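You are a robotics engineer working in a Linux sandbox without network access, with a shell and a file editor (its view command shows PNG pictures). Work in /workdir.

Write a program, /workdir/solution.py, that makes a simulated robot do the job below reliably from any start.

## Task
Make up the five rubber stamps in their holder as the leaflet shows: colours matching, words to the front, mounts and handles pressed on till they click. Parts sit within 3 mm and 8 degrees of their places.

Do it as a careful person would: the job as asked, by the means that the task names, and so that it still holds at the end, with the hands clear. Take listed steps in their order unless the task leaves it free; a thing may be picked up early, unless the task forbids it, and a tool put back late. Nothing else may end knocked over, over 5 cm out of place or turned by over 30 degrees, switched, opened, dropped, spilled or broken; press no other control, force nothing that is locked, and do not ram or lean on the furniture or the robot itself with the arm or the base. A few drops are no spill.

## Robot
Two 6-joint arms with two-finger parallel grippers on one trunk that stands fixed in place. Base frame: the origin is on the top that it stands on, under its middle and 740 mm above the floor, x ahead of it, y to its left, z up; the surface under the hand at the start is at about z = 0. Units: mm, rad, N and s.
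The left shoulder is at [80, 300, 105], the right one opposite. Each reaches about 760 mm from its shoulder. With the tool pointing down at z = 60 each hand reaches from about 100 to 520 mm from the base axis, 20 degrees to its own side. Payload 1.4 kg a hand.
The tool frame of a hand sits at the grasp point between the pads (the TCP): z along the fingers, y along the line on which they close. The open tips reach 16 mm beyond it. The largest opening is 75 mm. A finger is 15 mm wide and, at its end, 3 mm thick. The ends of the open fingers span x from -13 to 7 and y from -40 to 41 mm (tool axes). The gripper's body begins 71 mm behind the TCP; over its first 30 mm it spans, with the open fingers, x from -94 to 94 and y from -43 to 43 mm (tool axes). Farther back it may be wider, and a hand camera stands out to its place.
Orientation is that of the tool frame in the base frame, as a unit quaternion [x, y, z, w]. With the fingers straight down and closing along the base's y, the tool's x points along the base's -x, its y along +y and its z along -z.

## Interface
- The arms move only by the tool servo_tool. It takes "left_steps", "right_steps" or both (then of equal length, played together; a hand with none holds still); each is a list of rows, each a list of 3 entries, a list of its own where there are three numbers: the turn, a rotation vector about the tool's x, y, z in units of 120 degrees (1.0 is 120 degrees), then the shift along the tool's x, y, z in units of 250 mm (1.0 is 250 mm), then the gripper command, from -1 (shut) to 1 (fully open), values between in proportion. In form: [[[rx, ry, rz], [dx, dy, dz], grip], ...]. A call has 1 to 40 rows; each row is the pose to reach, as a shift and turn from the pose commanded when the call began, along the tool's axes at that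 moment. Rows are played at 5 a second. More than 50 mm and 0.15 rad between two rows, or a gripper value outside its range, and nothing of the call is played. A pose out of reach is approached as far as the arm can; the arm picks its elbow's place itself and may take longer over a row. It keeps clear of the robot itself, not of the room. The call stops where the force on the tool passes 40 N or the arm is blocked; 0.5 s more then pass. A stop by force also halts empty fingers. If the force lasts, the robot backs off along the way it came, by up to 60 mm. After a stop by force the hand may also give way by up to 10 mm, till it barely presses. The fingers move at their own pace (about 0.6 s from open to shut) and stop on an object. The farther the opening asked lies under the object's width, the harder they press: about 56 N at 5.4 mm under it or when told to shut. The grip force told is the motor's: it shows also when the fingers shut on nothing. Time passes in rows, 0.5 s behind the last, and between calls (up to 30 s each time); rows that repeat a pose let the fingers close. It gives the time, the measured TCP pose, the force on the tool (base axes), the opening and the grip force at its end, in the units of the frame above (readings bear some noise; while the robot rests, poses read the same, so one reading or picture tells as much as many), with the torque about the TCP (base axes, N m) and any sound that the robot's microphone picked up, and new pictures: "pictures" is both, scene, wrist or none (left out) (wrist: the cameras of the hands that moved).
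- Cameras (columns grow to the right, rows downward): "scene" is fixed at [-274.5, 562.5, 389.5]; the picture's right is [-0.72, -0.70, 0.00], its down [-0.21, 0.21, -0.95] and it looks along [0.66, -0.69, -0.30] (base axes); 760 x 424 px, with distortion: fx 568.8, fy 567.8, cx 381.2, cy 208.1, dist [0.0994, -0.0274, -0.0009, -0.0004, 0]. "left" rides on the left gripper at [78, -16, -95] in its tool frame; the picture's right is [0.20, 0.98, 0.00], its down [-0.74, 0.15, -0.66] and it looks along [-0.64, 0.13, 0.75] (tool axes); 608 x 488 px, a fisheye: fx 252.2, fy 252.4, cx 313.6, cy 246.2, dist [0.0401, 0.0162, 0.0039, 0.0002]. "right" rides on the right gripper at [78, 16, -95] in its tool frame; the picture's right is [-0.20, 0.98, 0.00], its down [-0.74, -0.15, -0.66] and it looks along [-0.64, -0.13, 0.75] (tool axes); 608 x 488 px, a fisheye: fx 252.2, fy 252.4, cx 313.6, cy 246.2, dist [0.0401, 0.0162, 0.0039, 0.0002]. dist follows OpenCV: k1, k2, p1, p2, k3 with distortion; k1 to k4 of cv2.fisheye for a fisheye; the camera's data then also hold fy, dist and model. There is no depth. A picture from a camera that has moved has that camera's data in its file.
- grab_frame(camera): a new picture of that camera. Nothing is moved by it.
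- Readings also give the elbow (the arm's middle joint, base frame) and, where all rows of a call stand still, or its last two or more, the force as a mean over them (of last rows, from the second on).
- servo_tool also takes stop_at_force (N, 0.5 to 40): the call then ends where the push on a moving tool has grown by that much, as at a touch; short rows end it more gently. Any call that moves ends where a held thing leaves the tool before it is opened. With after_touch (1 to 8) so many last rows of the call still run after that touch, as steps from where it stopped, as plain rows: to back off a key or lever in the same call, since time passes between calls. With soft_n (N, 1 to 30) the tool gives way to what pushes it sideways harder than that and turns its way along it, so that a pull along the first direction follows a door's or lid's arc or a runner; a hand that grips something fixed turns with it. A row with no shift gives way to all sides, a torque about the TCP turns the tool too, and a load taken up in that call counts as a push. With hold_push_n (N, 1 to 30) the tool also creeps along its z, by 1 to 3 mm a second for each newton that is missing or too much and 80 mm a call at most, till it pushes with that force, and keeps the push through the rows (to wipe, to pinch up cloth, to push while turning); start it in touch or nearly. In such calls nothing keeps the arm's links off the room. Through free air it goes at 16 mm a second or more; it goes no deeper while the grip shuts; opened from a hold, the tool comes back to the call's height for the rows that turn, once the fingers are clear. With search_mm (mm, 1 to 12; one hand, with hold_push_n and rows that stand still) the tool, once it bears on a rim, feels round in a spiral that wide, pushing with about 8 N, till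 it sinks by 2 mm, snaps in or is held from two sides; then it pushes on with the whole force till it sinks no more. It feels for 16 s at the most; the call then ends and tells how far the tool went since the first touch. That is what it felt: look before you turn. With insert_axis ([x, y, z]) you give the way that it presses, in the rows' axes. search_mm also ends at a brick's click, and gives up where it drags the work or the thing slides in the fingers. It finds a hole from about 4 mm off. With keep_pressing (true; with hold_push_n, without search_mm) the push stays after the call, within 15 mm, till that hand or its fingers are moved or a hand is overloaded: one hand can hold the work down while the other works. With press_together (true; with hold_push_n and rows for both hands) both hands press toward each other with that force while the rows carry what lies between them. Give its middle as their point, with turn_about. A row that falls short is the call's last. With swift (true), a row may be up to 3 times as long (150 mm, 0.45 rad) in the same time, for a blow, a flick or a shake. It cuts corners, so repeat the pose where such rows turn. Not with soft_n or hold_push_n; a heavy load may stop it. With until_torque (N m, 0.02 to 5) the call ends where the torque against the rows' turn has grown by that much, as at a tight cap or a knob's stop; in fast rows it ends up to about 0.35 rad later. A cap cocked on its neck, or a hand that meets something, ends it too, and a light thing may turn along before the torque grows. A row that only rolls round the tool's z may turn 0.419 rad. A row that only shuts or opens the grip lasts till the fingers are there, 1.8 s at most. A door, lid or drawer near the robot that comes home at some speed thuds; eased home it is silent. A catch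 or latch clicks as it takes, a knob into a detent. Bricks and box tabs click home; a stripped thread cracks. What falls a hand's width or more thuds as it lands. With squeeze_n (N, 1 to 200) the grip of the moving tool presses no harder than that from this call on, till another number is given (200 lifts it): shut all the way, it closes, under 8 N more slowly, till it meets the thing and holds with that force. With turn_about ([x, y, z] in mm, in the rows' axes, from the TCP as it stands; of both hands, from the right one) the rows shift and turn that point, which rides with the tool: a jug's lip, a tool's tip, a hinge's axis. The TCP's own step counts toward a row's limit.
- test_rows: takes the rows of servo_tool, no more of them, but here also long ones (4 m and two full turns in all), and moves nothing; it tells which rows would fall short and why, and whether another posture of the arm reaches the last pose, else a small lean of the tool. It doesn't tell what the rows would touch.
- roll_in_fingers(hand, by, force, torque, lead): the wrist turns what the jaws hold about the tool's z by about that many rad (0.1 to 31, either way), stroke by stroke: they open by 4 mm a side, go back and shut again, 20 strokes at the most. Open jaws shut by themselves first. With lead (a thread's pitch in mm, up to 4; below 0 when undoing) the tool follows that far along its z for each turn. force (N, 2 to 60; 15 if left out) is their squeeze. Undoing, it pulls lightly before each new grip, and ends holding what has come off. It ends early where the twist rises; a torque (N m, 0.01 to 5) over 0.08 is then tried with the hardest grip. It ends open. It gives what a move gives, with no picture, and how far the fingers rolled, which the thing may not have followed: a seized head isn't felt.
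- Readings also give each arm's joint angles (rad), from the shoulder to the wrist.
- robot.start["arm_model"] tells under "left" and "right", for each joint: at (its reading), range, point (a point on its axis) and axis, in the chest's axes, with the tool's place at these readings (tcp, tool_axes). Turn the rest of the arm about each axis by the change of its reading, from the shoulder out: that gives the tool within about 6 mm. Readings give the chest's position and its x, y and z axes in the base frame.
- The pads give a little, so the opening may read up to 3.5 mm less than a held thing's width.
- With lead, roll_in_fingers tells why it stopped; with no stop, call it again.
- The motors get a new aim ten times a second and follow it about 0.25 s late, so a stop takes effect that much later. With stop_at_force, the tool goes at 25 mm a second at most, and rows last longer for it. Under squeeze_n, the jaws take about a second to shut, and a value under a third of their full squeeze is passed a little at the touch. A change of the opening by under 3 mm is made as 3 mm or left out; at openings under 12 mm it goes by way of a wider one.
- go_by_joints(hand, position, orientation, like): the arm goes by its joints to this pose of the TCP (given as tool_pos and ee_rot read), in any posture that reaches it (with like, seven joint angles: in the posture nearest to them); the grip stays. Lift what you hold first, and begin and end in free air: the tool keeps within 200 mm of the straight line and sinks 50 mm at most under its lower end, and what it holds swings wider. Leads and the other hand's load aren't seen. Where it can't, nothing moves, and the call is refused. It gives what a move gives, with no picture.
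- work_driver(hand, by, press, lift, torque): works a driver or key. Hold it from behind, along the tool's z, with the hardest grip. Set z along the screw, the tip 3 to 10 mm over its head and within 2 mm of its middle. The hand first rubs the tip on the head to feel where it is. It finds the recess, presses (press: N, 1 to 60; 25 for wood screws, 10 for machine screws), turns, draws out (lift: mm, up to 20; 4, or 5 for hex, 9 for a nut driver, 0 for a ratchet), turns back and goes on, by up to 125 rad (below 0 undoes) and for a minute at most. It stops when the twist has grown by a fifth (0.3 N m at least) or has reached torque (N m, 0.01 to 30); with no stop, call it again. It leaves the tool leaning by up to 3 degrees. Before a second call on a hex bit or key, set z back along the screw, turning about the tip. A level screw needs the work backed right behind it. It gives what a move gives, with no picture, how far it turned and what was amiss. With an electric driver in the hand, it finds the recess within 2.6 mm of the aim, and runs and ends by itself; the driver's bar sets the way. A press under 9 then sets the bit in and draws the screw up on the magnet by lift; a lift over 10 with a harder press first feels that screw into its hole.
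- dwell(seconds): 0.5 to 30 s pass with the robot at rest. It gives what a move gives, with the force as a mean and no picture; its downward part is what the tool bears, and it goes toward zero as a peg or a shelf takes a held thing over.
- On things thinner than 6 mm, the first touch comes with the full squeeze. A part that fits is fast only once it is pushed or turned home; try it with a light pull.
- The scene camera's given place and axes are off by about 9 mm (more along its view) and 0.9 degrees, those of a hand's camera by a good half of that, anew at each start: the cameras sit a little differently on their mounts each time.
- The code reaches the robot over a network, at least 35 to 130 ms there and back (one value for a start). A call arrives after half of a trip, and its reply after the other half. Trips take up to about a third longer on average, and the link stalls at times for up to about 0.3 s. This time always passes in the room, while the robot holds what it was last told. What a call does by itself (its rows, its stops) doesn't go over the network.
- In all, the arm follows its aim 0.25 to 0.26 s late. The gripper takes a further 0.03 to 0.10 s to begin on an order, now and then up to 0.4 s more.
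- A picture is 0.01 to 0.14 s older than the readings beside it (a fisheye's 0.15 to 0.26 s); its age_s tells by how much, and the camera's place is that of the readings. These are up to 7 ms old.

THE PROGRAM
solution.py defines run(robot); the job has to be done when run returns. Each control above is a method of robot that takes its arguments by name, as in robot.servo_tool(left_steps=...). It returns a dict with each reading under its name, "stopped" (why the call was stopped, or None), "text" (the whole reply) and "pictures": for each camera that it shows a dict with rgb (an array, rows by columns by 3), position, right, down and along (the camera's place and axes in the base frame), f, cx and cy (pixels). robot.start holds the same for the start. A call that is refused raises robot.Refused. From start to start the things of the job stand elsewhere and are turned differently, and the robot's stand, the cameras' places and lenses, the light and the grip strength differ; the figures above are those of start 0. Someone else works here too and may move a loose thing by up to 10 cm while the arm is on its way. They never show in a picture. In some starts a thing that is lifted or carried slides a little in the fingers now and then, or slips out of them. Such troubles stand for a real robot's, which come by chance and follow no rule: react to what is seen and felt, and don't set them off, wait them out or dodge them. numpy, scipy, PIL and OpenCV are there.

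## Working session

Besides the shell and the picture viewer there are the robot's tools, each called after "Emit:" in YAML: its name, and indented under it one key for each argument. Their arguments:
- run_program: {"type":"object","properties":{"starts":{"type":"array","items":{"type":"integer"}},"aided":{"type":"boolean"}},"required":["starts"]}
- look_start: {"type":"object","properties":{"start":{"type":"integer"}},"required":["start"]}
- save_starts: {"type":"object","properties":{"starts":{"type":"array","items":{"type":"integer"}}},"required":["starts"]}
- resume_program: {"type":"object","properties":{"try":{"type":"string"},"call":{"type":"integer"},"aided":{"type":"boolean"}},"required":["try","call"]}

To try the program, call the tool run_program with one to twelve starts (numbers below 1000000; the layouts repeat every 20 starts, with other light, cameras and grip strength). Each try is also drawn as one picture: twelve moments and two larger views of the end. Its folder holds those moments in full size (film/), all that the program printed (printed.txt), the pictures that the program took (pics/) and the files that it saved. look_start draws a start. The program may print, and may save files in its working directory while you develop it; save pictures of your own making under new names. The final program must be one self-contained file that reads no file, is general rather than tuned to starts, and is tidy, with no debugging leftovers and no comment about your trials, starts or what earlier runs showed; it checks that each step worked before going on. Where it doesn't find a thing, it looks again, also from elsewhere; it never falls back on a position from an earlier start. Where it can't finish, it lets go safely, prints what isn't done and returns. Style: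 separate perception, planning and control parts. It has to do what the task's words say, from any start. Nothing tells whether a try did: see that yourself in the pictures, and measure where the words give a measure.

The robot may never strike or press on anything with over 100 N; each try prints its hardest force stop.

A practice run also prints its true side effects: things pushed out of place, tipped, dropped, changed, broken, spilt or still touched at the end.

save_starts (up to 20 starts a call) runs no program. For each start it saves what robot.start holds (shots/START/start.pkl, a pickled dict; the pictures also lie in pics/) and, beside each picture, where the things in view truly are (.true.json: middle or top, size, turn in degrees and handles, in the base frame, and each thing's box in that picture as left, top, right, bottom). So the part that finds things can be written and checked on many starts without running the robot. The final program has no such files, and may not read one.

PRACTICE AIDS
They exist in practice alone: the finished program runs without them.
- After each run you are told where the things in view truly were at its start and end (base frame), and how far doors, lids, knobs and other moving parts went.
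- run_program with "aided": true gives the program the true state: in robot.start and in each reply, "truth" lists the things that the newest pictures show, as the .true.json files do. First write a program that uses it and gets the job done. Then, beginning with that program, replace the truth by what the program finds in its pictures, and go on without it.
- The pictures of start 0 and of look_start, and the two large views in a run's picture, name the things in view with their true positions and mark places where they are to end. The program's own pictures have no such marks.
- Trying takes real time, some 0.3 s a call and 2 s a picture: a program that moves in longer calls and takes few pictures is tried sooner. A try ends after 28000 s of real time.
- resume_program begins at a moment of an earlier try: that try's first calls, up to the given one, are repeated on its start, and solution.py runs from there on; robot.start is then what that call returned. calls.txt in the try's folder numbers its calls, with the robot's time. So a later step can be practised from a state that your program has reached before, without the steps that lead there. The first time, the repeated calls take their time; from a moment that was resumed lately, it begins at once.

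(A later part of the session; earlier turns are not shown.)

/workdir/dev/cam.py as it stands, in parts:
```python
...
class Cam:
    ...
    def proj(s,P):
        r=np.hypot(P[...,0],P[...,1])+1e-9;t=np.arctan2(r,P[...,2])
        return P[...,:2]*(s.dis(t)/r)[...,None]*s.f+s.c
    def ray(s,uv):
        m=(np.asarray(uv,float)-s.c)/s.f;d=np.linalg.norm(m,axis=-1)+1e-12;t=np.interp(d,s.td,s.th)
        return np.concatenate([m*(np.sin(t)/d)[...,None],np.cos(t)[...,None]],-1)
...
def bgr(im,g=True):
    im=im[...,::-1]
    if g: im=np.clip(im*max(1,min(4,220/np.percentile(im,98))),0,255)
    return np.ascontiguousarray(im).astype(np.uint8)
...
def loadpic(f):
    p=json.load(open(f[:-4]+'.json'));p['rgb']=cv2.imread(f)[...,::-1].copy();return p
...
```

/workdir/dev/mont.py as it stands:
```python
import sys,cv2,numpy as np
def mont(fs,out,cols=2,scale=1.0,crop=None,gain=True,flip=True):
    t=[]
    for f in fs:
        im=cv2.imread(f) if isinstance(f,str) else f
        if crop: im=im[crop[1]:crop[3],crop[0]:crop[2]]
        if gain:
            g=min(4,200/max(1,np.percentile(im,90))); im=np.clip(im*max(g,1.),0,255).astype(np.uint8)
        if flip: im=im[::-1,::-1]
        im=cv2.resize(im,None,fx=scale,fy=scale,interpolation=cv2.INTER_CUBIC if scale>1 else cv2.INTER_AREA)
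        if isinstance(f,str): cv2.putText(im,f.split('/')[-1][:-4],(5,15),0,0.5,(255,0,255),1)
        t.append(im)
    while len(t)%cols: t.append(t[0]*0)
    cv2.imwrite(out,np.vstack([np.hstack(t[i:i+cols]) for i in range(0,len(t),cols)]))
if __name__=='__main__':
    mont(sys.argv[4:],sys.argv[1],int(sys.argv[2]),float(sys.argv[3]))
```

View /workdir/pics/sv.png

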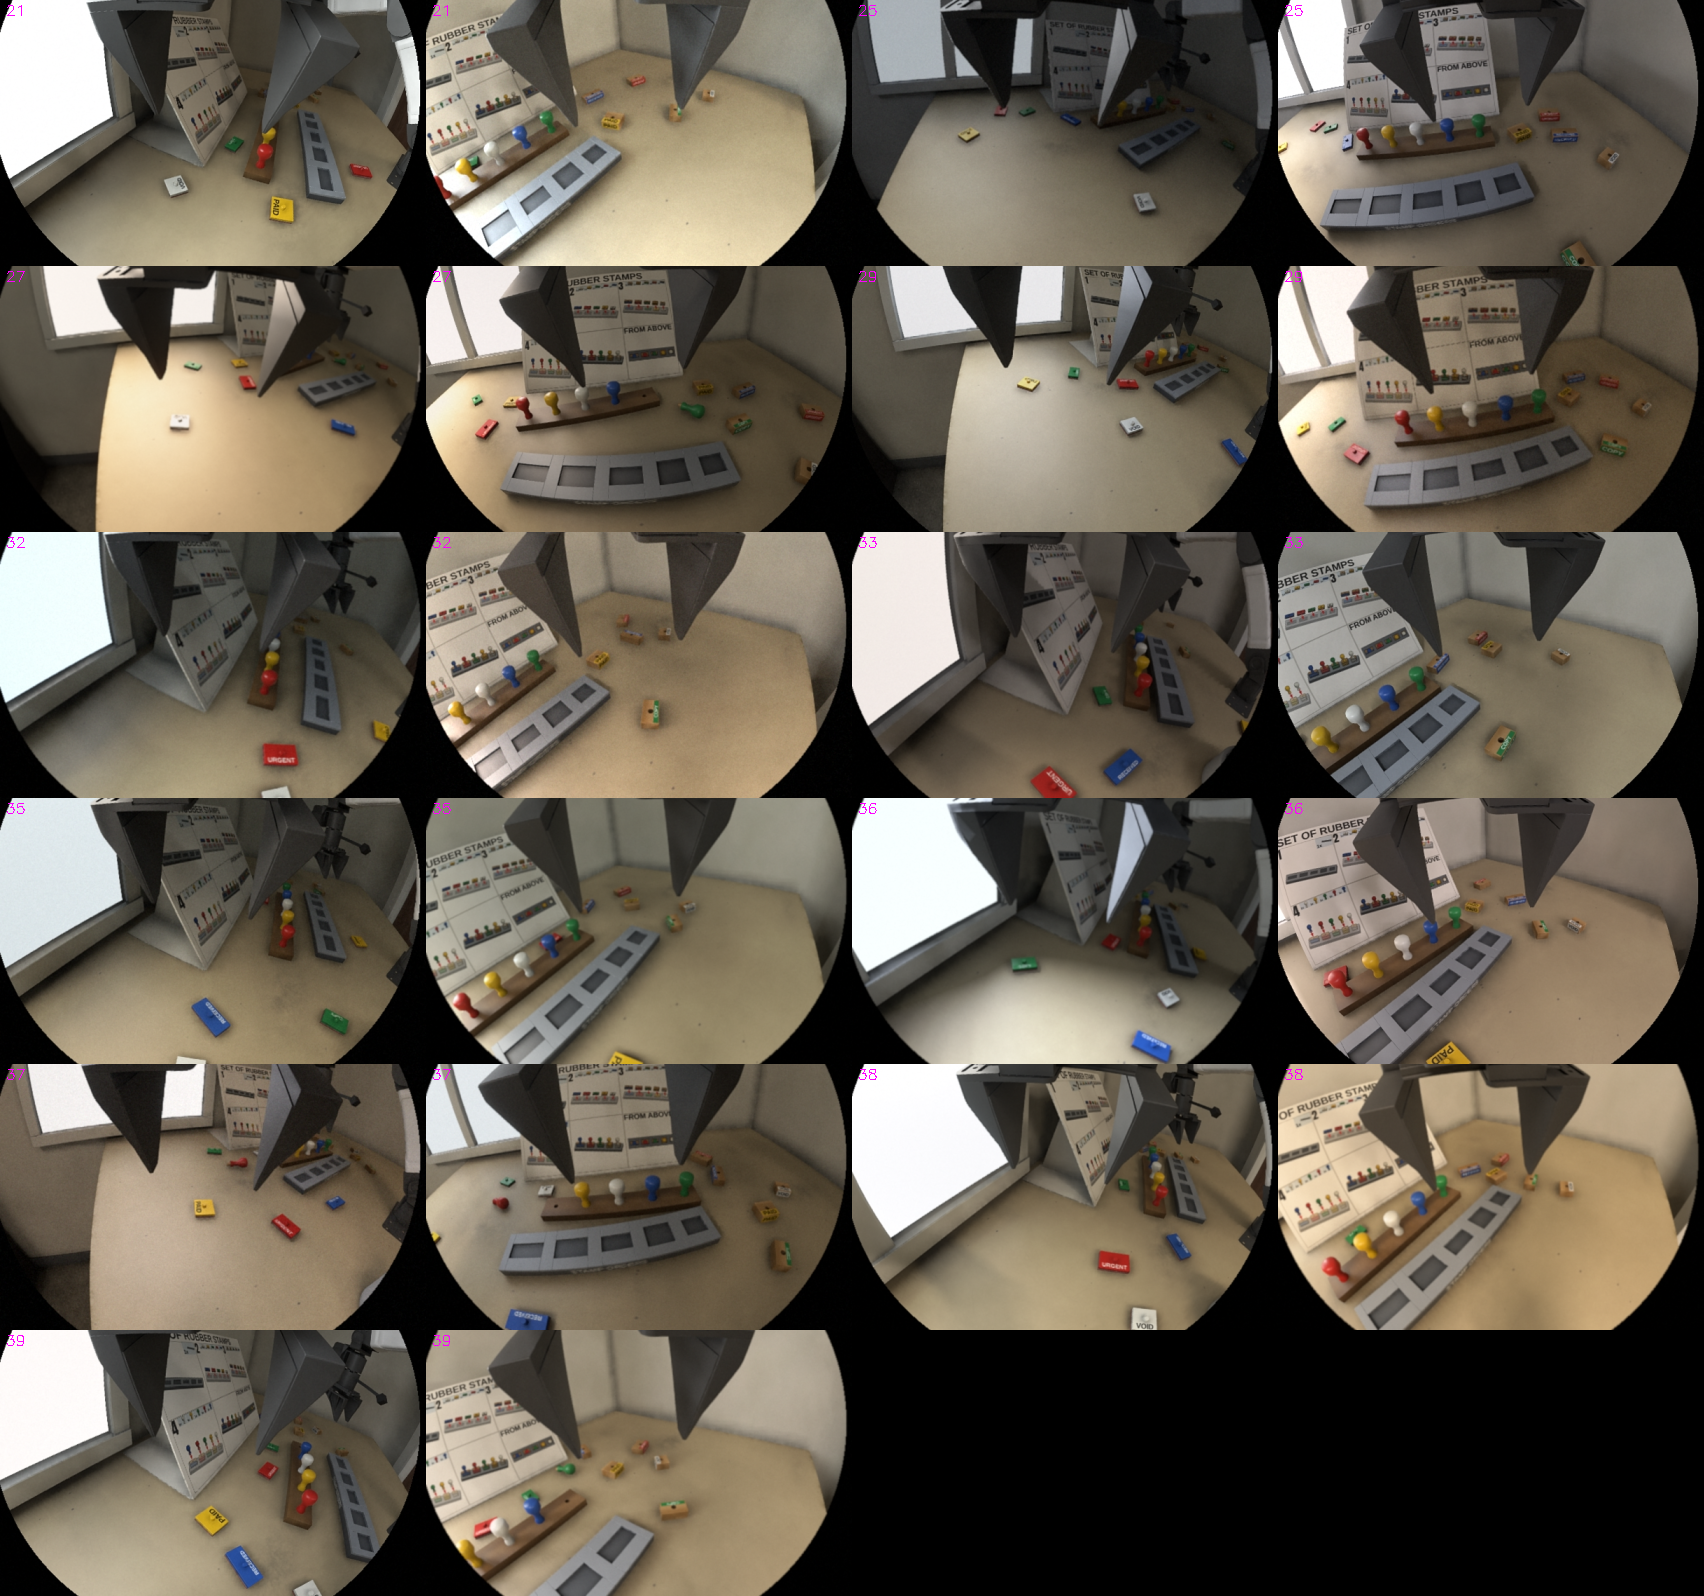

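```bash
cd /workdir; ls runs/008_start14/pics | grep png | tr '\n' ' '; python - <<'E'
import sys;sys.path.insert(0,'dev')
from mont import *
import glob
fs=sorted(glob.glob('runs/008_start14/pics/*_right.png')+glob.glob('runs/008_start14/pics/*_left.png'))[2:]
mont(fs,'pics/m.png',4,0.66,crop=(0,0,608,380))
E
python - <<'E'
import pickle
a,b=pickle.load(open('/workdir/runs/006_start0/log.pkl','rb'))
print([t[0] for t in a],[t[0] for t in b]); p=a[7][2]['pictures']['right'];print({k:v for k,v in p.items() if k!='rgb'}); print(a[7][3]['text'])
E
```

```text
000_left.png 000_right.png 000_scene.png 004_right.png 009_right.png 014_right.png 019_right.png 022_right.png 024_right.png 027_right.png 029_right.png 031_right.png 034_right.png 040_left.png 044_left.png 049_left.png 054_left.png 059_left.png 063_left.png 068_left.png 073_left.png 076_left.png ['grip', 'grip', 'grip', 'grip', 'grip', 'grip', 'holder', 'holder', 'holder', 'holder', 'holder', 'holder', 'holder', 'holder', 'holder', 'holder', 'holder', 'holder', 'holder', 'holder', 'holder', 'holder', 'holder', 'holder', 'holder', 'holder', 'holder', 'holder', 'holder', 'holder', 'holder', 'holder', 'holder', 'holder', 'holder', 'holder', 'holder', 'holder', 'holder', 'holder', 'holder', 'holder', 'holder', 'holder', 'holder', 'holder', 'holder', 'holder', 'holder', 'holder', 'holder', 'paid stamp mount', 'paid stamp mount', 'paid stamp mount', 'copy stamp mount', 'copy stamp mount', 'copy stamp mount', 'void stamp mount', 'void stamp mount', 'void stamp mount'] ['grip', 'grip', 'grip', 'grip', 'grip', 'grip', 'red stamp die', 'red stamp die', 'red stamp die', 'blue stamp die', 'blue stamp die', 'blue stamp die', 'green stamp die', 'green stamp die', 'green stamp die']
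{'position': array([ 217. , -224.3,  210. ]), 'right': array([-0.5536,  0.8328,  0.0023]), 'down': array([0.6442, 0.4265, 0.635 ]), 'along': array([ 0.5278,  0.3531, -0.7725]), 'f': 252.2, 'cx': 313.6, 'cy': 246.2, 'fy': 252.4, 'dist': array([0.0401, 0.0162, 0.0039, 0.0002]), 'model': 'fisheye', 'age_s': 0.199}
time: 15.8
left_tool_pos: [398.1, 296.4, 109.6]
left_ee_rot: [0.0, 1.0, -0.002, -0.01]
left_ft_force: [-0.7, 0.4, -0.4]
left_mean force: [0.22, -0.02, -0.23]
left_wrist_torque: [0.02, 0.02, 0.02]
left_gripper_width: 74.9
left_grip_force: 0.1
left_joint angles: [0.007, 0.449, 0.0, 1.339, 1.375, 1.567, 0.009]
left_elbow: [194.9, 298.9, 343.0]
right_tool_pos: [280.5, -182.1, 112.9]
right_ee_rot: [-0.386, 0.922, -0.001, -0.014]
right_ft_force: [-0.1, 0.8, 0.0]
right_mean force: [-0.07, 1.05, -0.14]
right_wrist_torque: [0.02, 0.03, -0.01]
right_gripper_width: 74.9
right_grip_force: 0.1
right_joint angles: [0.536, 0.105, 0.0, 1.768, 1.297, 1.571, -0.257]
right_elbow: [101.0, -276.3, 368.0]
right joints allow a turn about the tool's z of: [2.443, -1.745]
chest position: [0.0, 0.3, 105.2]
chest axes: [[1.0, 0.0, 0.0], [0.0, 1.0, 0.0], [0.0, 0.0, 1.0]]
```

View /workdir/pics/m.png

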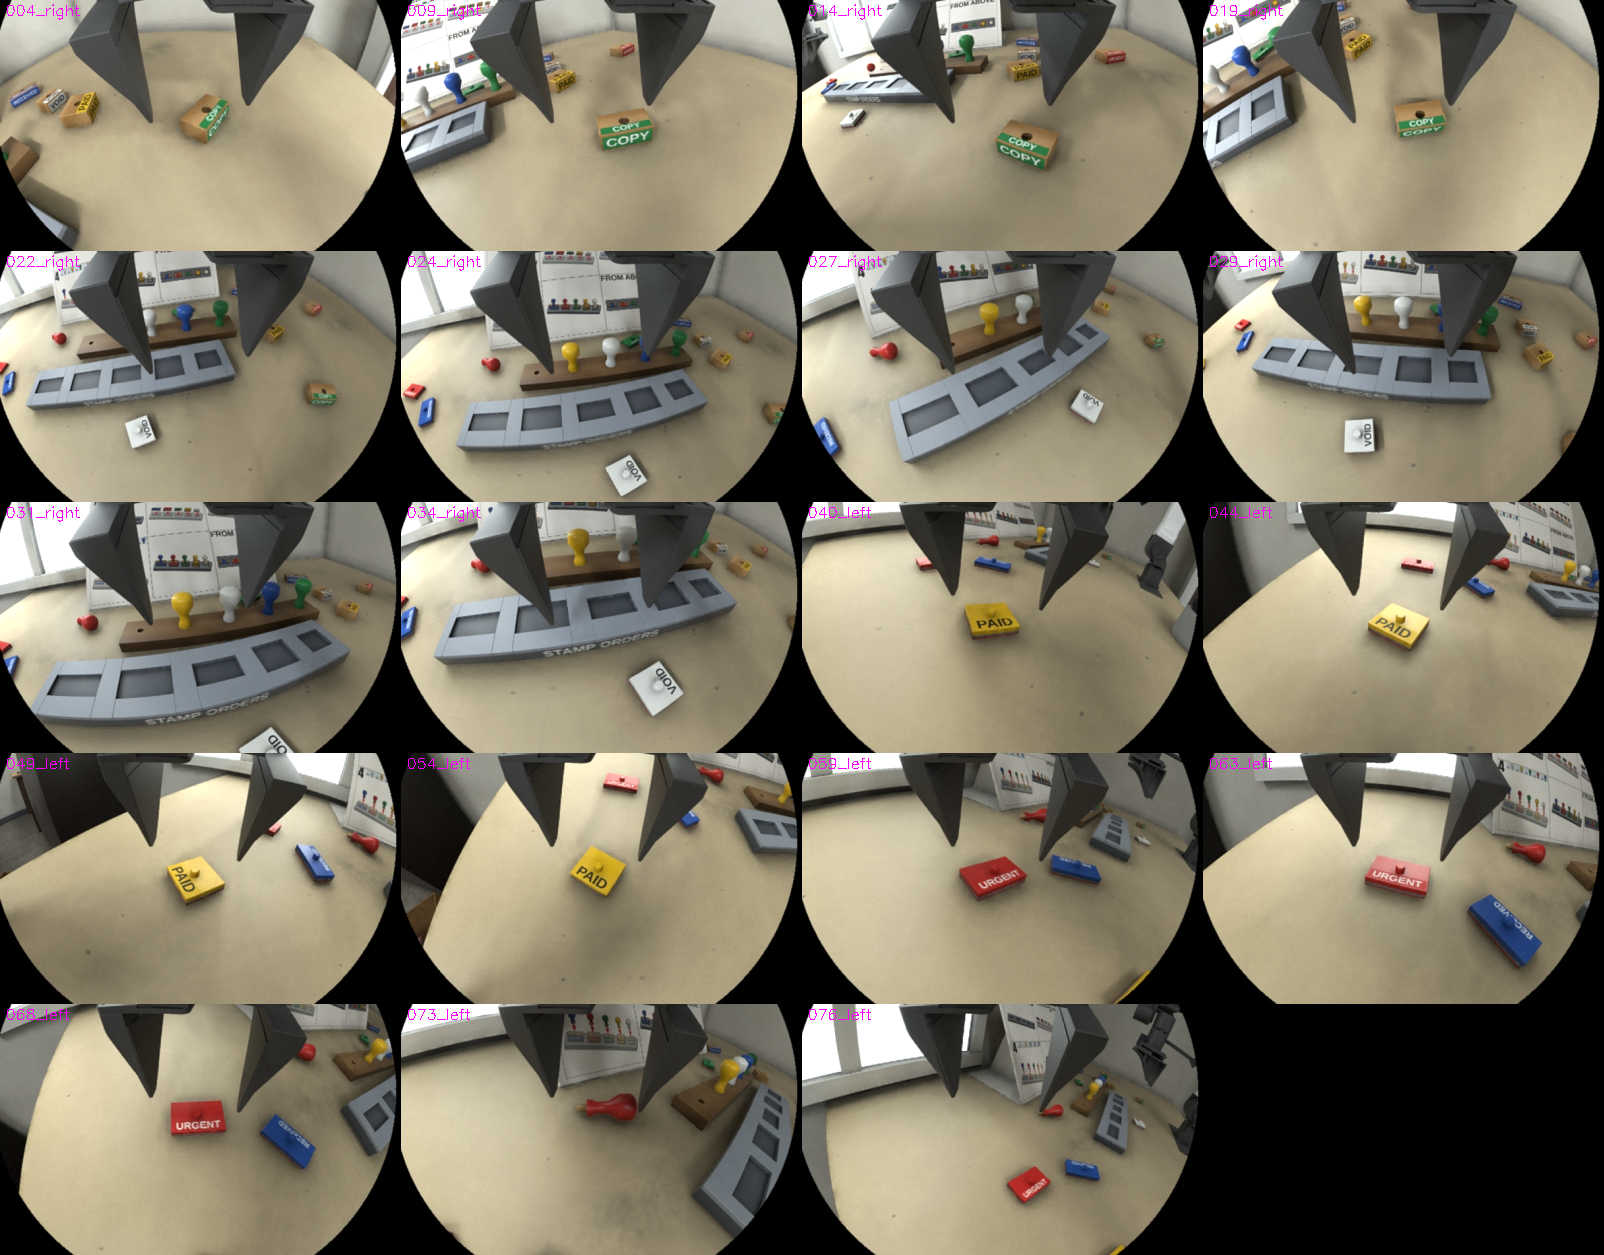

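```bash
cd /workdir; python - <<'E'
import sys;sys.path.insert(0,'dev')
from cam import *
def view(f,uv,half=60,res=0.35,dist=None):
    p=loadpic(f);cam=Cam(p);d=cam.ray(uv);x=np.cross([0,-1,0],d);x/=np.linalg.norm(x);y=np.cross(d,x)
    s=np.linspace(-half,half,500)/252;X,Y=np.meshgrid(s,s)
    q=cam.proj(d+X[...,None]*x+Y[...,None]*y).astype(np.float32)
    return bgr(cv2.remap(p['rgb'],q[...,0],q[...,1],cv2.INTER_CUBIC))
def u(x,y): return (607-x/.66,379-y/.66)
R='runs/008_start14/pics/'
a=[view(R+'073_left.png',u(210,104),55),view(R+'034_right.png',u(178,44),40),view(R+'031_right.png',u(182,104),36),view(R+'040_left.png',u(190,118),55),view(R+'009_right.png',u(224,128),55),view(R+'063_left.png',u(194,124),55)]
cv2.imwrite('pics/m.png',np.vstack([np.hstack(a[:3]),np.hstack(a[3:])]))
E
```

```text
(no output)
```

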